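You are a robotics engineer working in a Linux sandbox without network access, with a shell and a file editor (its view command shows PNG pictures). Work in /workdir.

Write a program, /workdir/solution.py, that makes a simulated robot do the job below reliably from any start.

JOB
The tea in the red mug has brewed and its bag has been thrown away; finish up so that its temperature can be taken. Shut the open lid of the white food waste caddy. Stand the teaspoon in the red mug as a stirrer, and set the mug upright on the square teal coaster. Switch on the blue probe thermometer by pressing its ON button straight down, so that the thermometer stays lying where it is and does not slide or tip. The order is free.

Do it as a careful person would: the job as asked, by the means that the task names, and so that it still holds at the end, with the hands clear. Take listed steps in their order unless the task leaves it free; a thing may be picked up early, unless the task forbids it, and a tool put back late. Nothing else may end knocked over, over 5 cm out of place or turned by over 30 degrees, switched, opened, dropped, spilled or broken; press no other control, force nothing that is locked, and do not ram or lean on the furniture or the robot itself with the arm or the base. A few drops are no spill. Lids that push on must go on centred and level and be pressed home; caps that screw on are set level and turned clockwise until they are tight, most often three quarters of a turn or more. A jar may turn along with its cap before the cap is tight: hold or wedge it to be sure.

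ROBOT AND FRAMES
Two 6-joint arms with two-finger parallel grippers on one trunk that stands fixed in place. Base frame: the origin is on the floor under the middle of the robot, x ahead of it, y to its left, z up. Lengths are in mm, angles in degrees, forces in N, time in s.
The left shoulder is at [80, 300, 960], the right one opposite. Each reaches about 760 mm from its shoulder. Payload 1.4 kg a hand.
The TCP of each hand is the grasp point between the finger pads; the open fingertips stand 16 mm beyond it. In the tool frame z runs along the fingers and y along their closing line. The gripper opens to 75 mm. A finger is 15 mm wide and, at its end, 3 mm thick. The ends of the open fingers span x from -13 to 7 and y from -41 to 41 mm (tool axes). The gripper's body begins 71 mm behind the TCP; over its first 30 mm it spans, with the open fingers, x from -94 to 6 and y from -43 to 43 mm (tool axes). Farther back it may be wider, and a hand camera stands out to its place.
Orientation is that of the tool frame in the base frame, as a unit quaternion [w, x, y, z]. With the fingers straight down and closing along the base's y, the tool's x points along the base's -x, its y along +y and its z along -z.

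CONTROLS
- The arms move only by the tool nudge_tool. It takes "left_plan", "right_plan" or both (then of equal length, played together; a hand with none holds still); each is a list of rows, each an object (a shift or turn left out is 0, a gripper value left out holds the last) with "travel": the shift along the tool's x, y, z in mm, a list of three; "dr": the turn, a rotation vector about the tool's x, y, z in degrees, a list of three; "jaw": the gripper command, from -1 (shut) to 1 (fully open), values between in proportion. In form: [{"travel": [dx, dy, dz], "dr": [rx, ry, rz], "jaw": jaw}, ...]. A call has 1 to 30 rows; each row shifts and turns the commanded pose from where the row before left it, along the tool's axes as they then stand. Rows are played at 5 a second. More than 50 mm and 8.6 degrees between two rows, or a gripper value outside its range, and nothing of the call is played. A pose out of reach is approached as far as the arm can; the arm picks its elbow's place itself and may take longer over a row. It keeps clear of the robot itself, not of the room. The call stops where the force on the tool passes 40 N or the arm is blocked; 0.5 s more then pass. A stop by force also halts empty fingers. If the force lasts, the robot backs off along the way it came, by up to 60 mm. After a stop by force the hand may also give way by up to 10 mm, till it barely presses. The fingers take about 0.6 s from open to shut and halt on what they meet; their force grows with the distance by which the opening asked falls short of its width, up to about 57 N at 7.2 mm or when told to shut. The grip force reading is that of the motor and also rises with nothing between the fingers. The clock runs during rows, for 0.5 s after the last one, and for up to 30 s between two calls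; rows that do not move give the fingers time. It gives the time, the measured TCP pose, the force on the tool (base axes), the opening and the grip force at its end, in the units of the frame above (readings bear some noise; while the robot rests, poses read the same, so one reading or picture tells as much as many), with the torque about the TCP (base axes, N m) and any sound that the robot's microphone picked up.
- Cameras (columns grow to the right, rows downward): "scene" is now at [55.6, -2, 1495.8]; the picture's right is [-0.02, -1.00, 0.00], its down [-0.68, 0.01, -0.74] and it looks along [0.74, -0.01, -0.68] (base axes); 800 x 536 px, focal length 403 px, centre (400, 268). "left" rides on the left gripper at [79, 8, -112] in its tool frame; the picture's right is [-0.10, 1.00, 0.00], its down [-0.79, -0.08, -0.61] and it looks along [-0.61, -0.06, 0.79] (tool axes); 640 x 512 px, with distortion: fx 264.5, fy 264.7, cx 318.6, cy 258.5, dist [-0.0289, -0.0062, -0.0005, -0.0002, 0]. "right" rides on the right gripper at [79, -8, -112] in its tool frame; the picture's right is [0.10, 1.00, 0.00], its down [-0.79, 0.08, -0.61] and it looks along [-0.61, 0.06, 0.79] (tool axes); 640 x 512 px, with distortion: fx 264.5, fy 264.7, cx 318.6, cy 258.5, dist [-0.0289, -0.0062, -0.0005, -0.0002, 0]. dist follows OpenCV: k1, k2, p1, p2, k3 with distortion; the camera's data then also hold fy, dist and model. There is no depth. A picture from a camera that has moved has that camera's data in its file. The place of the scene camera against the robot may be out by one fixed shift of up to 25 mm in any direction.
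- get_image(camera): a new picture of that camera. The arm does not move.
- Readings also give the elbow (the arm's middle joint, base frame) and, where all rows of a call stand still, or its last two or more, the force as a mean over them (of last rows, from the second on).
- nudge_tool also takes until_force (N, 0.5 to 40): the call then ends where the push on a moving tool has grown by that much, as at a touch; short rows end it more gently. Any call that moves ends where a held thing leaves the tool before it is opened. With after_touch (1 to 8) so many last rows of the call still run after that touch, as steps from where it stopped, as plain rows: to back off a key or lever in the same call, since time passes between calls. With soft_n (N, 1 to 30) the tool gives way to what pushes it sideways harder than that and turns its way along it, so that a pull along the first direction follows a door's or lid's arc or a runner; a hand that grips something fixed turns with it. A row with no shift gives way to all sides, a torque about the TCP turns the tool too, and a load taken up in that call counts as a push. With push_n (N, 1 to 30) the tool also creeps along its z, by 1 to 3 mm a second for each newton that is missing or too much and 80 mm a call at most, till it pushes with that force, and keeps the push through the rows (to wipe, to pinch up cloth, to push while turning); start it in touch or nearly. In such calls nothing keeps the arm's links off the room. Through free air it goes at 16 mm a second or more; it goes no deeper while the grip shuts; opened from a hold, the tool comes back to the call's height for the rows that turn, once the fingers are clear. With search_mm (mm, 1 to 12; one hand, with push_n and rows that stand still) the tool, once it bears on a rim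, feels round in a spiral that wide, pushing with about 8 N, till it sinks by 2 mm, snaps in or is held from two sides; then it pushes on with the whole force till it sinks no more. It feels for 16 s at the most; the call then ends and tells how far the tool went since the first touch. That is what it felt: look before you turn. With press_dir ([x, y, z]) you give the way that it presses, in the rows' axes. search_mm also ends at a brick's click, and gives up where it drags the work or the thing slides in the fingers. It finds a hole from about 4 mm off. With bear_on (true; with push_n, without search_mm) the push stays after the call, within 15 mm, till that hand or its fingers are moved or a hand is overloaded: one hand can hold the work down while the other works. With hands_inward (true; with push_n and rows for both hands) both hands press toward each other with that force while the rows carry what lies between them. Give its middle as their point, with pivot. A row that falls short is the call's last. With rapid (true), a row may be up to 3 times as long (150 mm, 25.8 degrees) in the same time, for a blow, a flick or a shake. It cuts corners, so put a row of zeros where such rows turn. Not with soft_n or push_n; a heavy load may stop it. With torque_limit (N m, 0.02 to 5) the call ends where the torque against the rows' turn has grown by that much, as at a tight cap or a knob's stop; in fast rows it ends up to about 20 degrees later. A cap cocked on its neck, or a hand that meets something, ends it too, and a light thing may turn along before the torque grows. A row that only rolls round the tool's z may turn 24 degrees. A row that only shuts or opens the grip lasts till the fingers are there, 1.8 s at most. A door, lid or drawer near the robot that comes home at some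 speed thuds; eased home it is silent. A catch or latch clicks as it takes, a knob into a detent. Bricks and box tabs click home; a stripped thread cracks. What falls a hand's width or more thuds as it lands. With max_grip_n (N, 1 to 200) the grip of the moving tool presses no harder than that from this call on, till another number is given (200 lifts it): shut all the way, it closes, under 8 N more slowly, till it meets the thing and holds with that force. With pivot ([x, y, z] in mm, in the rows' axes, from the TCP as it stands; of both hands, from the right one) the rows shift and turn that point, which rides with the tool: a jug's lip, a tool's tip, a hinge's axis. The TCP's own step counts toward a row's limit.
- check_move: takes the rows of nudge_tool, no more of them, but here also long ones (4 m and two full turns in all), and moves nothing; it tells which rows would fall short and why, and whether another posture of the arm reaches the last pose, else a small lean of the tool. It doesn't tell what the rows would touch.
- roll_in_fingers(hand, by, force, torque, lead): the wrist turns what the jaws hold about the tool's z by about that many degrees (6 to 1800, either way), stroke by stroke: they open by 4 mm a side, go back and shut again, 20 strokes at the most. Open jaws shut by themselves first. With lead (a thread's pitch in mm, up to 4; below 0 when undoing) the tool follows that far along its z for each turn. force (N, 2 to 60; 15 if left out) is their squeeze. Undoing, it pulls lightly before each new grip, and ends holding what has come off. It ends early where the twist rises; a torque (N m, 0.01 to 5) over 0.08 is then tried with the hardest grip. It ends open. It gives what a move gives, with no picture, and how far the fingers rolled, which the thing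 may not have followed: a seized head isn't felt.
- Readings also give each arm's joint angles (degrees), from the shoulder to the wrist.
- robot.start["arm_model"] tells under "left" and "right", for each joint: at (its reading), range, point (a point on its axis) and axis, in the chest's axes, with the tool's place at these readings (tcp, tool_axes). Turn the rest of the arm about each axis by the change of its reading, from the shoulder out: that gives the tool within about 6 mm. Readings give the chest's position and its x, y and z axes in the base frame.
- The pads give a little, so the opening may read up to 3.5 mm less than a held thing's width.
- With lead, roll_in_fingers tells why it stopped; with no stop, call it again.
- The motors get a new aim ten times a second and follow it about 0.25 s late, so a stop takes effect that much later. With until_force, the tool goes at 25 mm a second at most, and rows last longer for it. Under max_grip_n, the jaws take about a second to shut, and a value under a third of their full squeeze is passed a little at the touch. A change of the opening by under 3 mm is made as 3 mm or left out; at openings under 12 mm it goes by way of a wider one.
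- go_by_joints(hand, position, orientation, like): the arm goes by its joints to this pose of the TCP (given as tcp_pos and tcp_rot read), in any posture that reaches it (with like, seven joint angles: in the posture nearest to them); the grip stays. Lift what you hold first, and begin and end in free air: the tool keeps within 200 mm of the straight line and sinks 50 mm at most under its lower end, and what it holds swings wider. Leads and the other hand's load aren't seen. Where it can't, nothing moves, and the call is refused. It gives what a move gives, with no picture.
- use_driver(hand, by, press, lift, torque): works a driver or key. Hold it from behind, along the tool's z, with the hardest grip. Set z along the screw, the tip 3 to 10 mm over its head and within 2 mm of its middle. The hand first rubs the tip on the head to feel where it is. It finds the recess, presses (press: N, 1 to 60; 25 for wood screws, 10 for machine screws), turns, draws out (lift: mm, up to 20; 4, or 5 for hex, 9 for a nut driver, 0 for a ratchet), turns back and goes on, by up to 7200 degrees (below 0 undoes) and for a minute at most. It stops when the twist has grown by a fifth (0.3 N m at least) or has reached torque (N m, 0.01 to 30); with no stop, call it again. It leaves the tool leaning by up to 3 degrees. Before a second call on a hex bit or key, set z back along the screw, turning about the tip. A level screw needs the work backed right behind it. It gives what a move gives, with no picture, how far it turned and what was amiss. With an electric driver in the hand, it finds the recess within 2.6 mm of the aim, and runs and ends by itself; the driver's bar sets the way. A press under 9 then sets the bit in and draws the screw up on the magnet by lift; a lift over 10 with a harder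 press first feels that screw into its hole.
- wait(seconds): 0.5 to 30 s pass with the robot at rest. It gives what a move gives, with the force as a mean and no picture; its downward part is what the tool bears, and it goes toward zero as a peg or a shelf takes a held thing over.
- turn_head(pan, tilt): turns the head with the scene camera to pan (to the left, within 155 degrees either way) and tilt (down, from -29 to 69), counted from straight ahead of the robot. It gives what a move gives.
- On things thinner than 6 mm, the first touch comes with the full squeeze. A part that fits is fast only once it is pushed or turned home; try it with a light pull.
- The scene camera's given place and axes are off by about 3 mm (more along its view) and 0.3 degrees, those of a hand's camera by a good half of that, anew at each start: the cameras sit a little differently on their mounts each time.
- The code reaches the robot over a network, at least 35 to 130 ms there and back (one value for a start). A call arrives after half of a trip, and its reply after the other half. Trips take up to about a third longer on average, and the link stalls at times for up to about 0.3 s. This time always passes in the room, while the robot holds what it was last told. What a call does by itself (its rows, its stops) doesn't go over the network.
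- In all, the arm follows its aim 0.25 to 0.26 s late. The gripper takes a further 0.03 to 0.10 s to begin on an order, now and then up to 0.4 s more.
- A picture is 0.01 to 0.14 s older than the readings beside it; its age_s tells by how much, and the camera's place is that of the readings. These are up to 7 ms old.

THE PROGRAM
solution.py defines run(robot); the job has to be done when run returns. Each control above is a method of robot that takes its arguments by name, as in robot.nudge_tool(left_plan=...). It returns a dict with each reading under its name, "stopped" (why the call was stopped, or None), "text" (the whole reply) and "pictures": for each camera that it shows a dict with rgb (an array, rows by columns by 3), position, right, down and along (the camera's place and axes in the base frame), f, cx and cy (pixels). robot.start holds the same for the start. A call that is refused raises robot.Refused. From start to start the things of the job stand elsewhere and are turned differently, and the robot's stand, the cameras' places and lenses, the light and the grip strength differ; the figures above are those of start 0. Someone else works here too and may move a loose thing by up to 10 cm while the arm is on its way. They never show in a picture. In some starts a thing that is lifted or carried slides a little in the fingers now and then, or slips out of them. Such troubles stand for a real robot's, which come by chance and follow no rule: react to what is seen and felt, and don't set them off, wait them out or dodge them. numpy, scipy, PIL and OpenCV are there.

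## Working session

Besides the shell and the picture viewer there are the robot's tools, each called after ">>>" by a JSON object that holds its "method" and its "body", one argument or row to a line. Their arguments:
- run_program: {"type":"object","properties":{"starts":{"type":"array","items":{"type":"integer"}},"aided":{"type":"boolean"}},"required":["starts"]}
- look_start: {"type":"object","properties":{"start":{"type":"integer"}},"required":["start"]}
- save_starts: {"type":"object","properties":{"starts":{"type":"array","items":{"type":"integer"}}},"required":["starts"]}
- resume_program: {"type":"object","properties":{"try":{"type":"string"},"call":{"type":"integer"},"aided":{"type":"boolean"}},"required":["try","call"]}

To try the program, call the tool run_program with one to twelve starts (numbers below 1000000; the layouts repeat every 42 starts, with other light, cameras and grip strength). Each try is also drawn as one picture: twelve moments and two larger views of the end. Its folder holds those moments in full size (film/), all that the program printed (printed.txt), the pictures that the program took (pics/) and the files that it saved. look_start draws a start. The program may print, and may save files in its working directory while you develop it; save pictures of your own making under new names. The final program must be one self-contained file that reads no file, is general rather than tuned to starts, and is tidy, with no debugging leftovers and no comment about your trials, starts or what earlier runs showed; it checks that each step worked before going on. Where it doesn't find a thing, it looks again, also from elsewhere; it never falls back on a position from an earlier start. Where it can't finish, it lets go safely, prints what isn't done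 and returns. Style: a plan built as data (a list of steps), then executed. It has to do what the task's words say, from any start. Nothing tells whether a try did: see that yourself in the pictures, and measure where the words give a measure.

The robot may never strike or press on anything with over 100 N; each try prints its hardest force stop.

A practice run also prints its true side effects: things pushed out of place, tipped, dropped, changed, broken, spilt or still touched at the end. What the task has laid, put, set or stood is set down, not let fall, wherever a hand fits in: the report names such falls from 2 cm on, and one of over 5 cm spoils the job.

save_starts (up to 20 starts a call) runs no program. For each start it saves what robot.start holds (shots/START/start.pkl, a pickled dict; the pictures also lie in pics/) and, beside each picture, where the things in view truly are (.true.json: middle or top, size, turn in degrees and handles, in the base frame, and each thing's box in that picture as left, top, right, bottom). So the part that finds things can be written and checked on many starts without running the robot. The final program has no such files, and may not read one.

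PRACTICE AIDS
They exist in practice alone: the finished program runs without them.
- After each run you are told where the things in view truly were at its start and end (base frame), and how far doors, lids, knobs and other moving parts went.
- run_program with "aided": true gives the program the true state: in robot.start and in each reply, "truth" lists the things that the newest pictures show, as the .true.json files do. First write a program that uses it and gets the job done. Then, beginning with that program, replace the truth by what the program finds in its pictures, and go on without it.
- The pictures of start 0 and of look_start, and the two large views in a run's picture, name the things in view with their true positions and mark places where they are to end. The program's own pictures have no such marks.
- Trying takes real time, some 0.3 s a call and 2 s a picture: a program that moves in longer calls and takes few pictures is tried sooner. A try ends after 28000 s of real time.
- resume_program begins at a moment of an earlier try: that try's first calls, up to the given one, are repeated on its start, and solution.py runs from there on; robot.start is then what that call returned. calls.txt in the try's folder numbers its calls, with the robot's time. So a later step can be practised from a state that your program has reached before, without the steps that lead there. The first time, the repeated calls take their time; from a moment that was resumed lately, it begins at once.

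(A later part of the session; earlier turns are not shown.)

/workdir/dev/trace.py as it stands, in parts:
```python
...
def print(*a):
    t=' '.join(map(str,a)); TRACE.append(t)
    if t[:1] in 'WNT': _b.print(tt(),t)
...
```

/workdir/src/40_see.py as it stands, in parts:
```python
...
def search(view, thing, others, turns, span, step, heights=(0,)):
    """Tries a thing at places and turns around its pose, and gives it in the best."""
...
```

View /tmp/s.png

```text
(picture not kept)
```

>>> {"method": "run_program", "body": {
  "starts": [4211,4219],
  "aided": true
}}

```text
start 4211: the program ran to its end; ended at 374 s after 163 calls; force stops 0; side effects: none; picture: runs/038_start4211/film.png
truly, at the start (base frame, mm): caddy lid middle [708.0, 0.0, 1155.0], turned to 75.0 degrees (shut 0.0, open 75.0); teaspoon middle [426.0, -104.0, 905.0], turned 89.0 degrees; mug middle [584.0, -193.0, 946.0], turned -1.0 degrees; coaster middle [723.0, -272.0, 903.0], turned -97.0 degrees; probe thermometer middle [486.0, -436.0, 908.0], turned -123.0 degrees; cleaning cloth middle [521.0, 315.0, 906.0], its own corners [[493.0, 442.0, 904.0], [458.0, 206.0, 904.0], [461.0, 205.0, 906.0], [495.0, 439.0, 906.0]], 56% lying open; dishwasher door middle [430.0, 250.0, 520.0], turned to -0.0 degrees (shut 0.0, open 88.0); end cupboard door middle [409.0, -337.0, 511.0], turned to 0.0 degrees (shut 0.0, open 105.0); dish cloth middle [732.0, 398.0, 905.0], its own corners [[622.0, 503.0, 906.0], [635.0, 286.0, 904.0], [835.0, 297.0, 906.0], [822.0, 513.0, 904.0]], 100% lying open
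truly, at the end (base frame, mm): caddy lid middle [660.0, 0.0, 1145.0], turned to -0.0 degrees (shut 0.0, open 75.0); probe thermometer button middle [536.0, -359.0, 918.0], slid to -0.0 (shut 0.0, open 3.0); teaspoon middle [706.0, -272.0, 971.0], turned 0.0 degrees; mug middle [739.0, -280.0, 952.0], turned -32.0 degrees; coaster middle [723.0, -272.0, 903.0], turned -97.0 degrees; probe thermometer middle [486.0, -436.0, 908.0], turned -123.0 degrees; cleaning cloth middle [521.0, 315.0, 906.0], its own corners [[493.0, 442.0, 904.0], [458.0, 206.0, 904.0], [461.0, 205.0, 906.0], [495.0, 439.0, 906.0]], 56% lying open
truly, parts that move: caddy lid turns from 0 (shut) to 75 (open) degrees: 75 at the start, -0 to 75 on the way, -0 at the end; dishwasher door turns from 0 (shut) to 88 (open) degrees: -0 at the start, -0 to -0 on the way, -0 at the end; end cupboard door turns from 0 (shut) to 105 (open) degrees: 0 at the start, 0 to 0 on the way, 0 at the end; probe thermometer button slides from 0 (shut) to 3 (open) mm: -0 at the start, -0 to 2.9 on the way, -0 at the end
 138 While trying to find the teaspoon: what looked like the spoon does not from near by
 233 While trying to stand the teaspoon in the mug: what looked like the spoon does not from near by
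 374 The job is done.

start 4219: the program ran to its end; ended at 609 s after 279 calls; force stops 0; side effects: none; picture: runs/038_start4219/film.png
truly, at the start (base frame, mm): caddy lid middle [758.0, 250.0, 1155.0], turned to 75.0 degrees (shut 0.0, open 75.0); probe thermometer button middle [508.0, -132.0, 918.0], slid to -0.0 (shut 0.0, open 3.0); teaspoon middle [605.0, 71.0, 905.0], turned 160.0 degrees; mug middle [758.0, 44.0, 946.0], turned -58.0 degrees; coaster middle [701.0, -297.0, 903.0], turned 96.0 degrees; probe thermometer middle [507.0, -223.0, 908.0], turned -90.0 degrees; cleaning cloth middle [571.0, 565.0, 906.0], its own corners [[543.0, 692.0, 904.0], [508.0, 456.0, 904.0], [511.0, 455.0, 906.0], [545.0, 689.0, 906.0]], 56% lying open; food waste caddy middle [710.0, 250.0, 1008.0], turned -90.0 degrees
truly, at the end (base frame, mm): caddy lid middle [710.0, 250.0, 1145.0], turned to -0.0 degrees (shut 0.0, open 75.0); probe thermometer button middle [508.0, -132.0, 918.0], slid to -0.0 (shut 0.0, open 3.0); teaspoon middle [693.0, -294.0, 968.0], turned 0.0 degrees; mug middle [692.0, -306.0, 952.0], turned -134.0 degrees; coaster middle [701.0, -297.0, 903.0], turned 96.0 degrees; probe thermometer middle [507.0, -224.0, 908.0], turned -90.0 degrees; cleaning cloth middle [571.0, 565.0, 906.0], its own corners [[543.0, 692.0, 904.0], [508.0, 456.0, 904.0], [511.0, 455.0, 906.0], [545.0, 689.0, 906.0]], 56% lying open
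truly, parts that move: caddy lid turns from 0 (shut) to 75 (open) degrees: 75 at the start, -0 to 75 on the way, -0 at the end; probe thermometer button slides from 0 (shut) to 3 (open) mm: -0 at the start, -0 to 3 on the way, -0 at the end; end cupboard door turns from 0 (shut) to 105 (open) degrees: 0 at the start, 0 to 0 on the way, 0 at the end
 209 While trying to set the mug on the coaster: the fingers do not get around the mug
 339 While trying to set the mug on the coaster: the right arm was stopped (stopped in row 5 (right hand): the held thing left the tool; the commanded pose is now the measured one)
 609 The job is done.
```

```bash
cd /workdir && grep -E "spoon|stirrer|While" runs/038_start4211/trace.txt | cut -c1-150; echo; sed -n '/inspect mug/,/MOVE spoon/p' runs/038_start4219/trace.txt | cut -c1-170 | head -50
```

```text
 138   #20 inspect spoon r sup 0.80 dz 2 moved 5 err [0, 1, 0] yaw 1 tilt 0/0
While trying to find the teaspoon: what looked like the spoon does not from near by
 149   #22 glance spoon S sup 0.66 dz -0 moved 0 err [3, 0, 0] yaw -0 tilt 0/0
 159   #23 inspect spoon r sup 0.82 dz -0 moved 3 err [0, 1, 0] yaw 1 tilt 0/0
 233   #34 inspect spoon r sup 0.81 dz 0 moved 0 err [0, 1, 0] yaw 1 tilt 0/0
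While trying to stand the teaspoon in the mug: what looked like the spoon does not from near by
 238   #37 stirrer lining 0
 245   #38 stirrer lining 0
 245   #38 stirrer 0.30
 256   #39 stirrer lining 0
 256   #39 stirrer 0.27
 296   #44 glance spoon S sup 0.60 dz -2 moved 0 err [1, 0, 0] yaw 0 tilt 0/0
 301   #45 inspect spoon r sup 0.81 dz -4 moved 1 err [1, -1, 0] yaw 1 tilt 0/0
 301 MOVE spoon right at [-44.  -0.  16.] p10 open 30 lifts True -> [ 731. -268.  979.] yaw 10 p88 final True e80/77
 306   #46 track spoon r sup 0.88 dz -1 moved 2 err [2, -3, 0] yaw 0 tilt 0/0
 346   #52 stirrer lining 254

 168   #23 inspect mug l sup 0.85 dz 2 moved 1 err [9, -3, 0] yaw -0 tilt 0/0
 180   #24 inspect mug r sup 0.81 dz 2 moved 5 err [5, 0, 0] yaw 3 tilt 0/0
 180   handle err [5, 0, 0] yaw 2 tilt 0/0
 180 MOVE mug left at [  2. -32.  91.] p66 open 36 lifts False -> [631. -20. 900.] yaw -95 p66 final False e23/56
 200   #25 track mug l sup 0.81 dz -2 moved 8 err [12, 1, 0] yaw 2 tilt 0/0
While trying to set the mug on the coaster: the fingers do not get around the mug
 224   #27 inspect coaster r sup 1.00 dz -2 moved 1 err [2, -4, 0] yaw 0 tilt 0/0
 234   #28 inspect mug l sup 0.81 dz 2 moved 5 err [8, -3, 0] yaw 0 tilt 0/0
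 247   #29 inspect mug r sup 0.83 dz 2 moved 6 err [4, 0, 0] yaw 4 tilt 0/0
 247   handle err [4, 0, 0] yaw -1 tilt 0/0
 247 MOVE mug left at [  2. -32.  91.] p66 open 36 lifts False -> [606. -33. 900.] yaw -105 p66 final False e25/55
 263   #30 track mug l sup 0.85 dz -2 moved 8 err [11, 0, 0] yaw -1 tilt 0/0
 274   #31 hold w 7.0 sup 0.72 shift [-9. 10.  1.] turn [ 3. -3.  3.] z 911 err [23, -4, 13] yaw -20 tilt 5/6
 281   #32 hold w 7.0 sup 0.71 shift [ 6. -2. -4.] turn [-2. -4. -1.] z 905 err [7, -11, 7] yaw -23 tilt 4/7
 305   #35 inspect coaster r sup 1.00 dz -2 moved 1 err [3, -4, 0] yaw 0 tilt 0/0
 308   #36 inspect mug r sup 0.82 dz 2 moved 8 err [1, -2, 0] yaw 1 tilt 0/0
 308   handle err [1, -2, 0] yaw 1 tilt 0/0
 308 MOVE mug right at [-25. -23.  83.] p58 open 32 lifts True -> [ 704. -301.  906.] yaw -120 p58 final True e60/43
 317   #37 track mug r sup 0.85 dz 2 moved 3 err [2, -5, 0] yaw 1 tilt 0/0
 335   #38 hold w 7.8 sup 0.88 shift [-8.  7. -1.] turn [1. 4. 7.] z 919 err [5, 0, 10] yaw 3 tilt 4/7
While trying to set the mug on the coaster: the right arm was stopped (stopped in row 5 (right hand): the held thing left the tool; the commanded pose is now the measured
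 348   #39 glance mug S sup 0.86 dz 3 moved 65 err [7, -4, 0] yaw 2 tilt 0/0
 355   #40 inspect coaster r sup 1.00 dz -3 moved 0 err [2, -4, 0] yaw 0 tilt 0/0
 359   #41 inspect mug r sup 0.82 dz 2 moved 6 err [2, -1, 0] yaw 1 tilt 0/0
 359   handle err [2, -1, 0] yaw -1 tilt 0/0
 359 MOVE mug right at [-19. -29.  83.] p58 open 32 lifts True -> [ 703. -301.  906.] yaw -135 p58 final True e53/43
 366   #42 track mug r sup 0.81 dz 1 moved 4 err [2, -6, 0] yaw -1 tilt 0/0
 379   #43 hold w 9.6 sup 0.83 shift [ 0. -1. -0.] turn [-0.  1. -3.] z 918 err [2, -4, 5] yaw 0 tilt 1/2
 389   #44 hold w 9.2 sup 0.75 shift [-0. -0.  0.] turn [-1.  0. -0.] z 927 err [3, -8, 4] yaw -1 tilt 1/2
 410   #47 inspect mug r sup 0.77 dz -1 moved 4 err [4, -8, 0] yaw -1 tilt 0/0
 410   #47 mug_is_on_coaster coaster S sup 0.98 dz 0 moved 4 err [3, -8, 0] yaw -0 tilt 0/0
 423   #49 inspect spoon l sup 0.99 dz 1 moved 0 err [3, -2, 0] yaw 1 tilt 0/0
 423 MOVE spoon left at [-4. -0. 15.] p40 open 30 lifts True -> [477.  26. 900.] yaw 82 p40 final False e49/57
```

```bash
cd /workdir && echo "close views of the spoon: support, error" && cat runs/0[23]*/trace.txt | grep "inspect spoon" | python -c "
import sys,re
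good=[];bad=[]
for l in sys.stdin:
    m=re.search(r'sup (\S+).*err \[(-?\d+), (-?\d+), (-?\d+)\] yaw (-?\d+)',l)
    if m: (good if max(abs(int(m[2])),abs(int(m[3])))<25 and abs(int(m[5]))<20 else bad).append((float(m[1]),l.strip()))
print(len(good),sorted(g for g,_ in good)[:30]); print(len(bad)); [print(b[1][:120]) for b in sorted(bad)]"; cat dev/common.py | head -30
```

```text
close views of the spoon: support, error
189 [0.8, 0.8, 0.81, 0.81, 0.82, 0.85, 0.86, 0.86, 0.87, 0.88, 0.88, 0.88, 0.89, 0.9, 0.9, 0.9, 0.91, 0.92, 0.92, 0.92, 0.92, 0.92, 0.92, 0.92, 0.93, 0.93, 0.93, 0.93, 0.93, 0.93]
2
722   #83 inspect spoon r sup 0.66 dz -5 moved 49 err [104, -160, -10] yaw -7 tilt 0/128
726   #84 inspect spoon r sup 0.76 dz -1 moved 12 err [115, -154, -10] yaw -2 tilt 0/128

import pickle
np.set_printoptions(precision=1,suppress=True,linewidth=160)
def truth_poses(truth):
    out={}
    for t in truth:
        n=t['name']; c=np.array(t['centre'],float)
        if n=='mug':
            c=c-19.5*along(t['yaw']); out['mug']=(c[0],c[1],t['yaw'],t['foot_top_z'][0],t['tilt'])
        if n=='probe thermometer': c=c-57.5*along(t['yaw'])
        if n in('coaster','teaspoon','probe thermometer'):
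            out[{'teaspoon':'spoon','probe thermometer':'thermometer'}.get(n,n)]=(c[0],c[1],t['yaw'],t['foot_top_z'][0],t['tilt'])
        if n=='food waste caddy': out['caddy']=(c[0],c[1],t['yaw']+90,t['foot_top_z'][0],t['tilt'])
        if n=='caddy lid': out['lid']=t['now']; out.setdefault('caddy',(t['pivot'][0]-30,t['pivot'][1],0,900,0))
    return out
def pack(view):
    d={k:v for k,v in view.__dict__.items() if k in('focal','centre','radial')}
    d['pose']=tuple(view.pose); d['rgb']=cv2.imencode('.png',view.rgb)[1]; d['clear']=cv2.imencode('.png',view.clear)[1]; return d
def unpack(d):
    h,w=cv2.imdecode(d['clear'],0).shape
    v=View(dict(rgb=cv2.imdecode(d['rgb'],1),right=[1,0,0],down=[0,1,0],along=[0,0,1],position=[0,0,0],f=1,cx=0,cy=0))
    v.focal,v.centre,v.radial=d['focal'],d['centre'],d['radial']; v.pose=Pose(*d['pose']); v.clear=cv2.imdecode(d['clear'],0); return v
```

```bash
cd /workdir && ls && wc -l src/*.py && cat build.sh && cat src/70_kitchen.py
```

```text
build.sh
dev
old
pics
runs
shots
solution.py
src
start0
tabl.py
  209 src/10_geom.py
  153 src/20_things.py
  107 src/30_view.py
  243 src/40_see.py
  186 src/50_hand.py
  138 src/60_plan.py
  218 src/70_kitchen.py
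  223 src/80_handling.py
  297 src/90_job.py
 1774 total
#!/bin/bash
# build.sh files... -> solution.py
cat "$@" > /workdir/solution.py


# ---------------------------------------------------------------- keeping track of the things

# From how far, and how steeply from above, a hand's camera sees each thing best.
VANTAGES = {"mug": (260, 58), "caddy": (360, 25), "coaster": (230, 55), "thermometer": (220, 65), "spoon": (210, 70)}
# Poses of the left tool (x, y, z, heading, pitch, roll) that overlook the worktop from its front edge.
LOOKOUTS = [(400, 270, 1080, -15, 45, 0), (400, 270, 1080, -25, 55, 45), (400, 270, 1080, -5, 35, -45),
            (380, 160, 1100, -30, 30, 0), (380, 160, 1100, -20, 50, -40), (380, 160, 1100, -35, 40, 40)]
PARKED = (260, 440, 1060, 35, 20, 0)
RAISED = (300, 300, 1030, 0, 15, 0)


def posture(hand, x, y, z, heading, pitch, roll):
    """A pose given for the left tool, mirrored for the right."""
    return Pose(vectors(x, y * hand.sign, z), aimed(heading * hand.sign, pitch, roll * hand.sign))


def apart(one, other):
    return norm((one.pos - other.pos)[..., :2])


class Kitchen(Space):
    """The robot with what it knows of the work, which it keeps up by looking."""

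    def __init__(self, robot):
        super().__init__()
        self.robot, self.hands = robot, [Hand(robot, "left"), Hand(robot, "right")]
        self.hands[0].other, self.hands[1].other = self.hands[::-1]
        self.scene_shift, self.lookouts, self.doubted = np.zeros(3), {}, {name: [] for name in self.things}
        self.lid_angle, self.lid_pressed = LID_OPEN, False
        self.spoon_found, self.stirred, self.switched_on = False, False, False
        self.witness, self.glimpsed, self.fumbled, self.setbacks, self.shortfall = {}, {}, [], 0, 0

    def expect_stirrer(self, stirred):
        """Notes whether the spoon should be standing in the mug, where its handle then needs room."""
        self.stirred = stirred
        self.things["mug"].blocks = make_mug().blocks + [STIRRER_ROOM] * stirred
        if stirred:
            self.things["spoon"].pose = None

    def park(self, but=None):
        for hand in self.hands:
            if hand is not but and norm(hand.pose().pos - posture(hand, *PARKED).pos) > 50:
                self.travel(hand, posture(hand, *PARKED))

    def reach(self, hand, pose):
        self.park(but=hand)
        self.travel(hand, pose)

    def scene(self):
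        """A picture from the head, with its place corrected and the arms masked."""
        view = View(self.robot.get_image(camera="scene")["pictures"]["scene"])
        view.pose += self.scene_shift
        for hand in self.hands:
            for middle, radius in zip(*hand.balls(hand.here, hand.opening)):
                view.hide(middle + 1.1 * radius * unit(box([-1] * 3, [1] * 3)), margin=3)
        return view

    def others(self, name):
        return self.known(but=[name, "lid"] if name == "caddy" else [name])

    def spot(self, view, name, turns=None, least=LEAST_SUPPORT):
        """A thing's pose in a picture, or None. It is sought first where it was."""
        thing, others, fits = self.things[name], self.others(name), []
        if thing.pose is not None:
            near = refine(view, thing, others, turns or HUNTS[name][0], 20)
            if near.support > LEAST_SUPPORT + 0.14:
                return near.pose
            fits.append(Fix(near.pose, near.support + 0.08))
        caddy = self.things["caddy"].pose
        for pose, support in hunt(view, thing, others):
            on_drainer = name == "spoon" and caddy is not None and pose.pos[1] > caddy.pos[1] + 150
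            if pose.pos[0] > self.front + 4 and not on_drainer:
                fits.append(Fix(pose, support - 0.25 * any(apart(pose, place) < 25 for place in self.doubted[name])))
        fix = best_fit(fits)
        return fix.pose if fix.support > least else None

    def grounded(self, name, pose, way):
        """A thing's pose, shifted along a way until it rests on what it stands on."""
        coaster = self.things["coaster"].pose
        raised = name == "mug" and coaster is not None and apart(pose, coaster) < 45
        x, y, z = pose.pos - way * (pose.pos[2] - WORKTOP - COASTER_HEIGHT * raised) / way[2]
        return lying(x, y, pose.yaw, z)

    def note(self, name, pose, view, hand=None):
        """Keeps a thing's pose. What it floats or sinks by is an error of the hand's height or of the depth."""
        self.things[name].pose = self.grounded(name, pose, UP if hand else pose.pos - view.pose.pos)
        self.witness[name] = hand
        if hand:
            hand.offset = hand.offset + pose.pos - self.things[name].pose.pos
        if name == "caddy":
            self.things["lid"].pose = self.things[name].pose @ lid_pose(self.lid_angle)

    def glance(self, view, names):
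        """Notes those things that a picture shows at a new place; gives the names of those it doesn't show."""
        missing = []
        for name in names:
            known, pose = self.things[name].pose, self.spot(view, name)
            if pose is None:
                missing.append(name)
                continue
            seen = self.grounded(name, pose, pose.pos - view.pose.pos)
            steady = name in self.glimpsed and apart(seen, self.glimpsed[name]) < 9
            if known is None or apart(seen, known) > (26 if steady else 12):
                self.note(name, pose, view)
            self.glimpsed[name] = seen
        return missing

    def views(self):
        """Pictures of the worktop from one place after another."""
        self.park()
        yield self.scene()
        for hand, lookout in ((hand, lookout) for lookout in LOOKOUTS[3:] for hand in self.hands):
            self.reach(hand, posture(hand, *lookout))
            yield hand.look()

    def overview(self, *needed):
        """Looks where the things stand, from elsewhere too until the needed ones are found."""
        names = [name for name in VANTAGES if name in needed or name != "spoon" or not self.stirred]
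        for view in self.views():
            names = [name for name in self.glance(view, names) if name in needed]
            if not names:
                return
        self.doubted.update({name: [] for name in names})
        raise Trouble(f"cannot find the {' and the '.join(names)}")

    def inspect(self, name, avoid=()):
        """Measures a thing from near by, away from the places to avoid; gives the picture."""
        tried = list(avoid)
        for _ in range(3):
            before = self.things[name].pose
            points = np.vstack([self.things[part].corners() for part in {name, "lid" if name == "caddy" else name}])
            hand, tool = self.vantage(self.hands, points, *VANTAGES[name], avoid=tried)
            self.reach(hand, tool)
            view = hand.look()
            pose = self.spot(view, name)
            if pose is None:
                tried.append(view.pose.pos)
                self.overview(name)
                continue
            self.note(name, pose, view, hand)
            view.pose = hand.pose() @ hand.mount
            if apart(pose, before) < 30:
                return view
        self.doubted[name].append(before)
        raise Trouble(f"cannot get a close view of the {name}")

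    def find_handle(self, view):
        """Looks at the mug from more sides until it is clear where its handle points."""
        mug, yaws, places, scores = self.things["mug"], np.arange(0, 360, 4), [], 0
        while True:
            places.append(view.pose.pos)
            scores = scores + handle_scores(view, mug, self.others("mug"), yaws)
            yaw = yaws[scores.argmax()]
            if len(places) == 3 or scores.max() > scores[np.abs(wrap(yaws - yaw)) > 20].max() + 8:
                break
            view = self.inspect("mug", avoid=places)
        mug.pose = Pose(mug.pose.pos, turn(2, yaw))

    def track(self, hand, name, swivel=20):
        """Corrects a thing's pose from where the hand stands, and makes sure that it has stayed."""
        view, before = hand.look(), self.things[name].pose
        pose = self.spot(view, name, (-6, 0, 6), 0.8 - 0.03 * self.setbacks if name == "spoon" else LEAST_SUPPORT)
        if pose is None or apart(pose, before) > 26 or abs(wrap(pose.yaw - before.yaw)) > swivel:
            raise Trouble(f"the {name} is not where it was")
        self.note(name, Pose(pose.pos, before.rot) if name == "mug" else pose, view, hand)

    def confirm(self, hand, name):
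        """Has a hand measure a thing for itself, as the two arms' measures differ a little."""
        if self.witness[name] is not hand:
            self.reach(*self.vantage([hand], self.things[name].corners(), *VANTAGES[name]))
            self.track(hand, name, swivel=180)

    def calibrate(self, hand):
        """Measures an arm's zero errors by the room's plumb and level edges."""
        hand.go(posture(hand, *RAISED), step=30)
        sightings, views = [], []
        for lookout in LOOKOUTS:
            hand.go(posture(hand, *lookout), step=30)
            view = hand.look()
            views.append((hand.here, view))
            twist, support = room_turn(view)
            if support > 8:
                sightings.append((hand.here, from_vector(twist) @ hand.pose().rot))
            if len(sightings) >= 3 and hand.calibrate(sightings)[2] < 0.7:
                self.lookouts[hand] = views
                break
        hand.go(posture(hand, *PARKED), step=30)

    def align(self, scene):
        """Fits a shift for each camera so that all agree on where the things stand."""
        views = [(2, scene)]
        for camera, hand in enumerate(self.hands):
            for angles, view in self.lookouts[hand]:
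                view.pose = hand.pose(angles) @ hand.mount
                views.append((camera, view))
        things, sightings = self.known(but=["lid", "spoon"]), []
        for camera, view in views:
            for index, thing in enumerate(things):
                fix = refine(view, thing, self.others(thing.name), HUNTS[thing.name][0], 36)
                sight = fix.pose.pos - view.pose.pos
                if fix.support > LEAST_SUPPORT + 0.1:
                    weight = (np.eye(3) - 0.8 * np.outer(unit(sight), unit(sight))) / (0.004 * norm(sight))
                    sightings.append((camera, index, fix.pose.pos, weight))
        if not sightings:
            raise Trouble("the cameras see nothing to agree on")
        camera, index, seen, weight = (np.array(part) for part in zip(*sightings))

        def misses(x):
            shifts, places = x[:9].reshape(3, 3), vectors(*x[9:].reshape(2, -1), WORKTOP)
            return np.r_[apply(weight, seen + shifts[camera] - places[index]).ravel(), (shifts.T / [6, 6, 15]).ravel()]

        first = np.r_[np.zeros(9), np.array([thing.pose.pos[:2] for thing in things]).T.ravel()]
        shifts = least_squares(misses, first, loss="soft_l1").x[:9].reshape(3, 3)
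        for hand, shift in zip(self.hands, shifts):
            hand.offset = hand.offset - shift
        self.scene_shift = self.scene_shift + shifts[2]
```

```bash
cd /workdir && cat src/90_job.py
```

```text
# ---------------------------------------------------------------- the steps

def arms_are_calibrated(kitchen):
    return len(kitchen.lookouts) == len(kitchen.hands)


def calibrate_arms(kitchen):
    for hand in kitchen.hands:
        if hand not in kitchen.lookouts:
            kitchen.calibrate(hand)


def worktop_is_surveyed(kitchen):
    return bool(kitchen.room)


def survey_worktop(kitchen):
    """Finds the larger things and the worktop's edge, and makes the cameras agree on them."""
    kitchen.robot.turn_head(pan=0, tilt=45)
    kitchen.front = front_edge(kitchen.scene())
    kitchen.glance(kitchen.scene(), ["mug", "caddy", "coaster", "thermometer"])
    kitchen.overview("mug", "caddy")
    kitchen.align(kitchen.scene())
    for thing in kitchen.things.values():
        thing.pose = None
    view = kitchen.scene()
    kitchen.front = front_edge(view) + 7
    kitchen.glance(view, VANTAGES)
    kitchen.overview("mug", "caddy")
    kitchen.room = make_room(kitchen.front, kitchen.things["caddy"])


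def spoon_is_found(kitchen):
    return kitchen.spoon_found


def find_spoon(kitchen):
    spoon = kitchen.things["spoon"]
    try:
        kitchen.overview("spoon")
        view = kitchen.inspect("spoon")
        if refine(view, spoon, kitchen.others("spoon"), (0,), 4).support < 0.84 - 0.04 * kitchen.setbacks:
            kitchen.doubted["spoon"].append(spoon.pose)
            raise Trouble("what looked like the spoon does not from near by")
    except Trouble:
        spoon.pose = None
        raise
    kitchen.expect_stirrer(False)
    kitchen.spoon_found = True


def easiest(kitchen, tools, costs, touching):
    """The hand and the index of the cheapest among rows of tool poses, all of which it has to take."""
    totals = np.array([kitchen.strain(hand, tools, opening=0, touching=touching).max(axis=1) + costs
                       for hand in kitchen.hands])
    if not np.isfinite(totals).any():
        raise Trouble(f"cannot reach the {touching[0]}")
    side, index = np.unravel_index(totals.argmin(), totals.shape)
    return kitchen.hands[side], index


def hover_over(kitchen, spot, touching):
    """Brings shut fingertips, as upright as they can be, over a spot; gives the hand and its axes."""
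    heading, pitch, roll = grid(range(-90, 91, 6), range(8, 100, 3), (-60, -30, 0, 30, 60))
    rot = aimed(heading, pitch, roll)[:, None]
    tools = Pose(spot - fingertip(rot) + np.outer([0, 26], UP), np.repeat(rot, 2, axis=1))
    hand, index = easiest(kitchen, tools, pitch / 8 + np.abs(roll) / 60, touching)
    hand.set_jaws(0)
    kitchen.reach(hand, tools.pick((index, 1)))
    hand.way_out = 30 * UP
    return hand, rot[index, 0]


def press_down(hand, rot, spot, forces):
    """Presses once, straight down on a spot, harder and harder until just past a click."""
    tool = Pose(spot - fingertip(rot), rot)
    hand.heard = ""
    for height in (14, 7):
        hand.go(tool + height * UP, step=4)
        if hand.settle(tool + height * UP) > 4:
            raise Trouble("the fingertips do not come to rest over their spot")
    hand.go(tool, step=1.5, force=-forces[0] * UP)
    for force in forces[1:]:
        clicked, miss = "click" in hand.heard, hand.pose().pos - tool.pos
        if norm(miss[:2]) > 7 or miss[2] < -12:
            raise Trouble("the fingertips have come off their spot")
        hand.exert(-force * UP)
        if clicked:
            break
    hand.leave()


def lid_is_shut(kitchen):
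    kitchen.overview("caddy")
    view, caddy, lid = kitchen.inspect("caddy"), kitchen.things["caddy"], kitchen.things["lid"]
    angle, support = lid_opening(view, lid, caddy)
    if support < 0.4:
        raise Trouble("cannot make out the lid")
    kitchen.lid_angle, lid.pose = angle, caddy.pose @ lid_pose(angle)
    return kitchen.lid_pressed and angle < 2.5


def pull_lid(kitchen):
    """Lays the shut fingers over the lid's tab and draws it down along its arc."""
    caddy, lid = kitchen.things["caddy"], kitchen.things["lid"]
    angles = np.linspace(kitchen.lid_angle, 0, int(kitchen.lid_angle / 8) + 2)
    heading, pitch, roll, overhang = grid(range(-40, 41, 4), range(70, 124, 2), (-60, -40, 0, 40, 60), (12, 6))
    rot = aimed(heading[:, None], pitch[:, None] - 0.3 * (LID_OPEN - angles))
    tabs = (caddy.pose @ lid_pose(angles)).carry([LID_TAB])[:, 0]
    arcs = Pose(tabs - apply(rot, vectors(9, 0, 16 - overhang)[:, None]), rot @ turn(2, roll)[:, None])
    costs = pitch / 5 + np.abs(heading) / 40 + np.abs(roll) / 40 - overhang / 3
    hand, index = easiest(kitchen, arcs + np.outer(angles == angles[0], 14 * UP), costs, ["lid", "caddy"])
    arc, back = arcs.pick(index), -along(heading[index])
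    hand.set_jaws(0)
    kitchen.reach(hand, arc.pick(0) + (60 * back + 14 * UP))
    hand.settle(arc.pick(0) + (60 * back + 14 * UP), within=3)
    view = hand.look()
    fix = snap(view, search(view, lid, [caddy], (0,), 18, 3, range(-12, 13, 3)), [caddy], [4, 4, 4, 0.3, 0.3, 0.3])
    if fix.support < 0.45:
        raise Trouble("the lid is not where it was")
    arc, hand.way_out = arc + (fix.pose.pos - lid.pose.pos), 45 * back + 20 * UP
    hand.go(arc.pick(0) + 14 * UP, step=10)
    hand.settle(arc.pick(0) + 14 * UP, within=2.5, tries=3)
    hand.go(arc.pick(0), step=4)
    hand.exert(-3 * UP)
    legs = [straight(arc.pick(i - 1), arc.pick(i), 6 if angles[i] > 12 else 1.2) for i in range(1, len(angles))]
    hand.follow(hand.angles(joined(legs)))
    hand.leave()


def press_lid(kitchen):
    """Presses the lid home by its top, where the caddy cannot tip."""
    top = kitchen.things["lid"].pose.carry([LID_TOP])[0]
    hand, rot = hover_over(kitchen, top, ["lid"])
    hand.go(Pose(top - fingertip(rot), rot), step=3)
    hand.exert(-5 * UP, rows=8)
    kitchen.lid_pressed = True
    hand.leave()


def shut_lid(kitchen):
    (pull_lid if kitchen.lid_angle > 12 else press_lid)(kitchen)


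def mug_is_on_coaster(kitchen):
    kitchen.overview("mug", "coaster")
    mug, coaster = kitchen.things["mug"], kitchen.things["coaster"]
    if apart(mug.pose, coaster.pose) > 60:
        kitchen.inspect("coaster")
    view = kitchen.inspect("mug")
    if apart(mug.pose, coaster.pose) < 60:
        pose = kitchen.spot(view, "coaster")
        if pose is not None:
            kitchen.note("coaster", pose, view)
    allowed = 12 + kitchen.shortfall + 2 * kitchen.setbacks + 10 * kitchen.stirred
    if apart(mug.pose, coaster.pose) < min(allowed, OFF_COASTER):
        return True
    kitchen.find_handle(view)
    return False


def move_mug(kitchen):
    """Sets the mug on the coaster's middle, or a little short of it if the arms reach no farther."""
    mug, coaster, handling = kitchen.things["mug"], kitchen.things["coaster"], mug_handling()
    x, y, yaw = grid(coaster.pose.pos[0] - [0, 7, 14], coaster.pose.pos[1], np.arange(0, 360, 7.5))
    goals = lying(x, y, yaw, WORKTOP + COASTER_HEIGHT)
    goals = goals.pick(kitchen.room_for(mug, goals, but=["coaster"]) > 8)
    entries = np.tile(20 * UP, (len(goals.pos), 1))
    move = first_move(kitchen, mug, handling, goals, entries, (apart(goals, coaster.pose) / 6) ** 2)
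    if move.final:
        kitchen.shortfall = apart(move.place, coaster.pose)
    make_move(kitchen, mug, handling, move, coaster)


def stirrer_is_seen(kitchen):
    """Whether the spoon is gone from the worktop, and the head or a hand sees its handle stand in the mug."""
    kitchen.overview("mug")
    if kitchen.spot(kitchen.scene(), "spoon") is not None:
        return False
    places, spoon = [], kitchen.things["spoon"]
    for near in (False, True, True):
        view = kitchen.inspect("mug", avoid=places) if near else kitchen.scene()
        mug = kitchen.spot(view, "mug")
        if mug is not None and (covered_lining(view, mug) > 40 or near and stirrer_support(view, spoon, mug) > 0.5):
            return True
        places.append(view.pose.pos)
    return False


def spoon_is_in_mug(kitchen):
    spoon = kitchen.things["spoon"]
    if spoon.pose is None or spoon.pose.tilt > 40:
        kitchen.expect_stirrer(True)
        if stirrer_is_seen(kitchen):
            return True
    find_spoon(kitchen)
    return False


def move_spoon(kitchen):
    """Stands the spoon on the mug's floor, bowl down."""
    spoon, mug, handling = kitchen.things["spoon"], kitchen.things["mug"], spoon_handling()
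    heading, lean = grid(range(-90, 91, 10), (-24, -16, -8, 0, 8, 16, 24))
    rot = aimed(heading, 90 - lean) @ aimed(180, 0).T
    aside = 43 * np.tan(np.radians(lean))[:, None] * along(heading)
    goals = Pose(mug.pose.pos + MUG_FLOOR * UP - aside - apply(rot, SPOON_TIP), rot)
    make_move(kitchen, spoon, handling, first_move(kitchen, spoon, handling, goals, 1.25 * aside + 130 * UP), mug)


def thermometer_is_on(kitchen):
    return kitchen.switched_on


def press_button(kitchen):
    kitchen.overview("thermometer")
    kitchen.inspect("thermometer")
    thermometer = kitchen.things["thermometer"]
    hand, rot = hover_over(kitchen, thermometer.pose.carry([BUTTON])[0], ["thermometer", "worktop"])
    kitchen.track(hand, "thermometer")
    try:
        press_down(hand, rot, thermometer.pose.carry([BUTTON + [1, 0, 0]])[0], [3, 6, 9, 12, 16, 20, 25])
    finally:
        kitchen.switched_on = "click" in hand.heard


# ---------------------------------------------------------------- the plan

# A step's check looks whether its goal holds; until it does, the action is taken, so many times at the most.
Step = namedtuple("Step", "goal check action tries")

PREPARATION = [
    Step("calibrate the arms", arms_are_calibrated, calibrate_arms, 3),
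    Step("survey the worktop", worktop_is_surveyed, survey_worktop, 3),
]
JOB = [
    Step("shut the caddy's lid", lid_is_shut, shut_lid, 6),
    Step("find the teaspoon", spoon_is_found, find_spoon, 4),
    Step("set the mug on the coaster", mug_is_on_coaster, move_mug, 7),
    Step("stand the teaspoon in the mug", spoon_is_in_mug, move_spoon, 8),
    Step("switch on the thermometer", thermometer_is_on, press_button, 4),
]


def withdraw(kitchen):
    """Sets down whatever is still held, and takes both arms out of the way."""
    for _ in range(3):
        try:
            for hand in kitchen.hands:
                if hand.load and not hand.slipped:
                    lowest = hand.load[0].at(hand.pose() @ hand.load[1]).corners()[:, 2].min()
                    hand.go(hand.pose() + (WORKTOP - lowest) * UP, step=5, force=np.zeros(3))
                if hand.load:
                    let_go(hand, 32, 55 * UP)
                hand.leave()
            return kitchen.park()
        except Trouble as trouble:
            print(f"While withdrawing: {trouble}")


def carry_out(kitchen, step):
    """Takes a step until its check holds. It gives up early on a trouble that keeps coming back."""
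    kitchen.setbacks, troubles = 0, []
    for remaining in range(step.tries, -1, -1):
        try:
            if step.check(kitchen):
                return True
            if remaining:
                step.action(kitchen)
        except (Trouble, kitchen.robot.Refused) as trouble:
            print(f"While trying to {step.goal}: {trouble}")
            kitchen.setbacks += 1
            troubles.append(str(trouble))
            withdraw(kitchen)
            if troubles.count(troubles[-1]) == 4:
                break
    return False


def work_is_undisturbed(kitchen):
    """Whether a last look from the head finds the things where they were left, and the mug on its coaster."""
    before = {name: kitchen.things[name].pose for name in ("mug", "coaster", "caddy")}
    missing = kitchen.glance(kitchen.scene(), before)
    moved = [name for name, pose in before.items() if kitchen.things[name].pose is not pose]
    return not moved and set(missing) <= {"coaster"} and apart(before["mug"], before["coaster"]) < OFF_COASTER


def run(robot):
    kitchen, undone = Kitchen(robot), JOB
    if all(carry_out(kitchen, step) for step in PREPARATION):
        for _ in range(2):
            undone = [step for step in JOB if not carry_out(kitchen, step)]
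            withdraw(kitchen)
            if not undone and work_is_undisturbed(kitchen):
                break
    print("Not done: " + "; ".join(step.goal for step in undone) if undone else "The job is done.")
```

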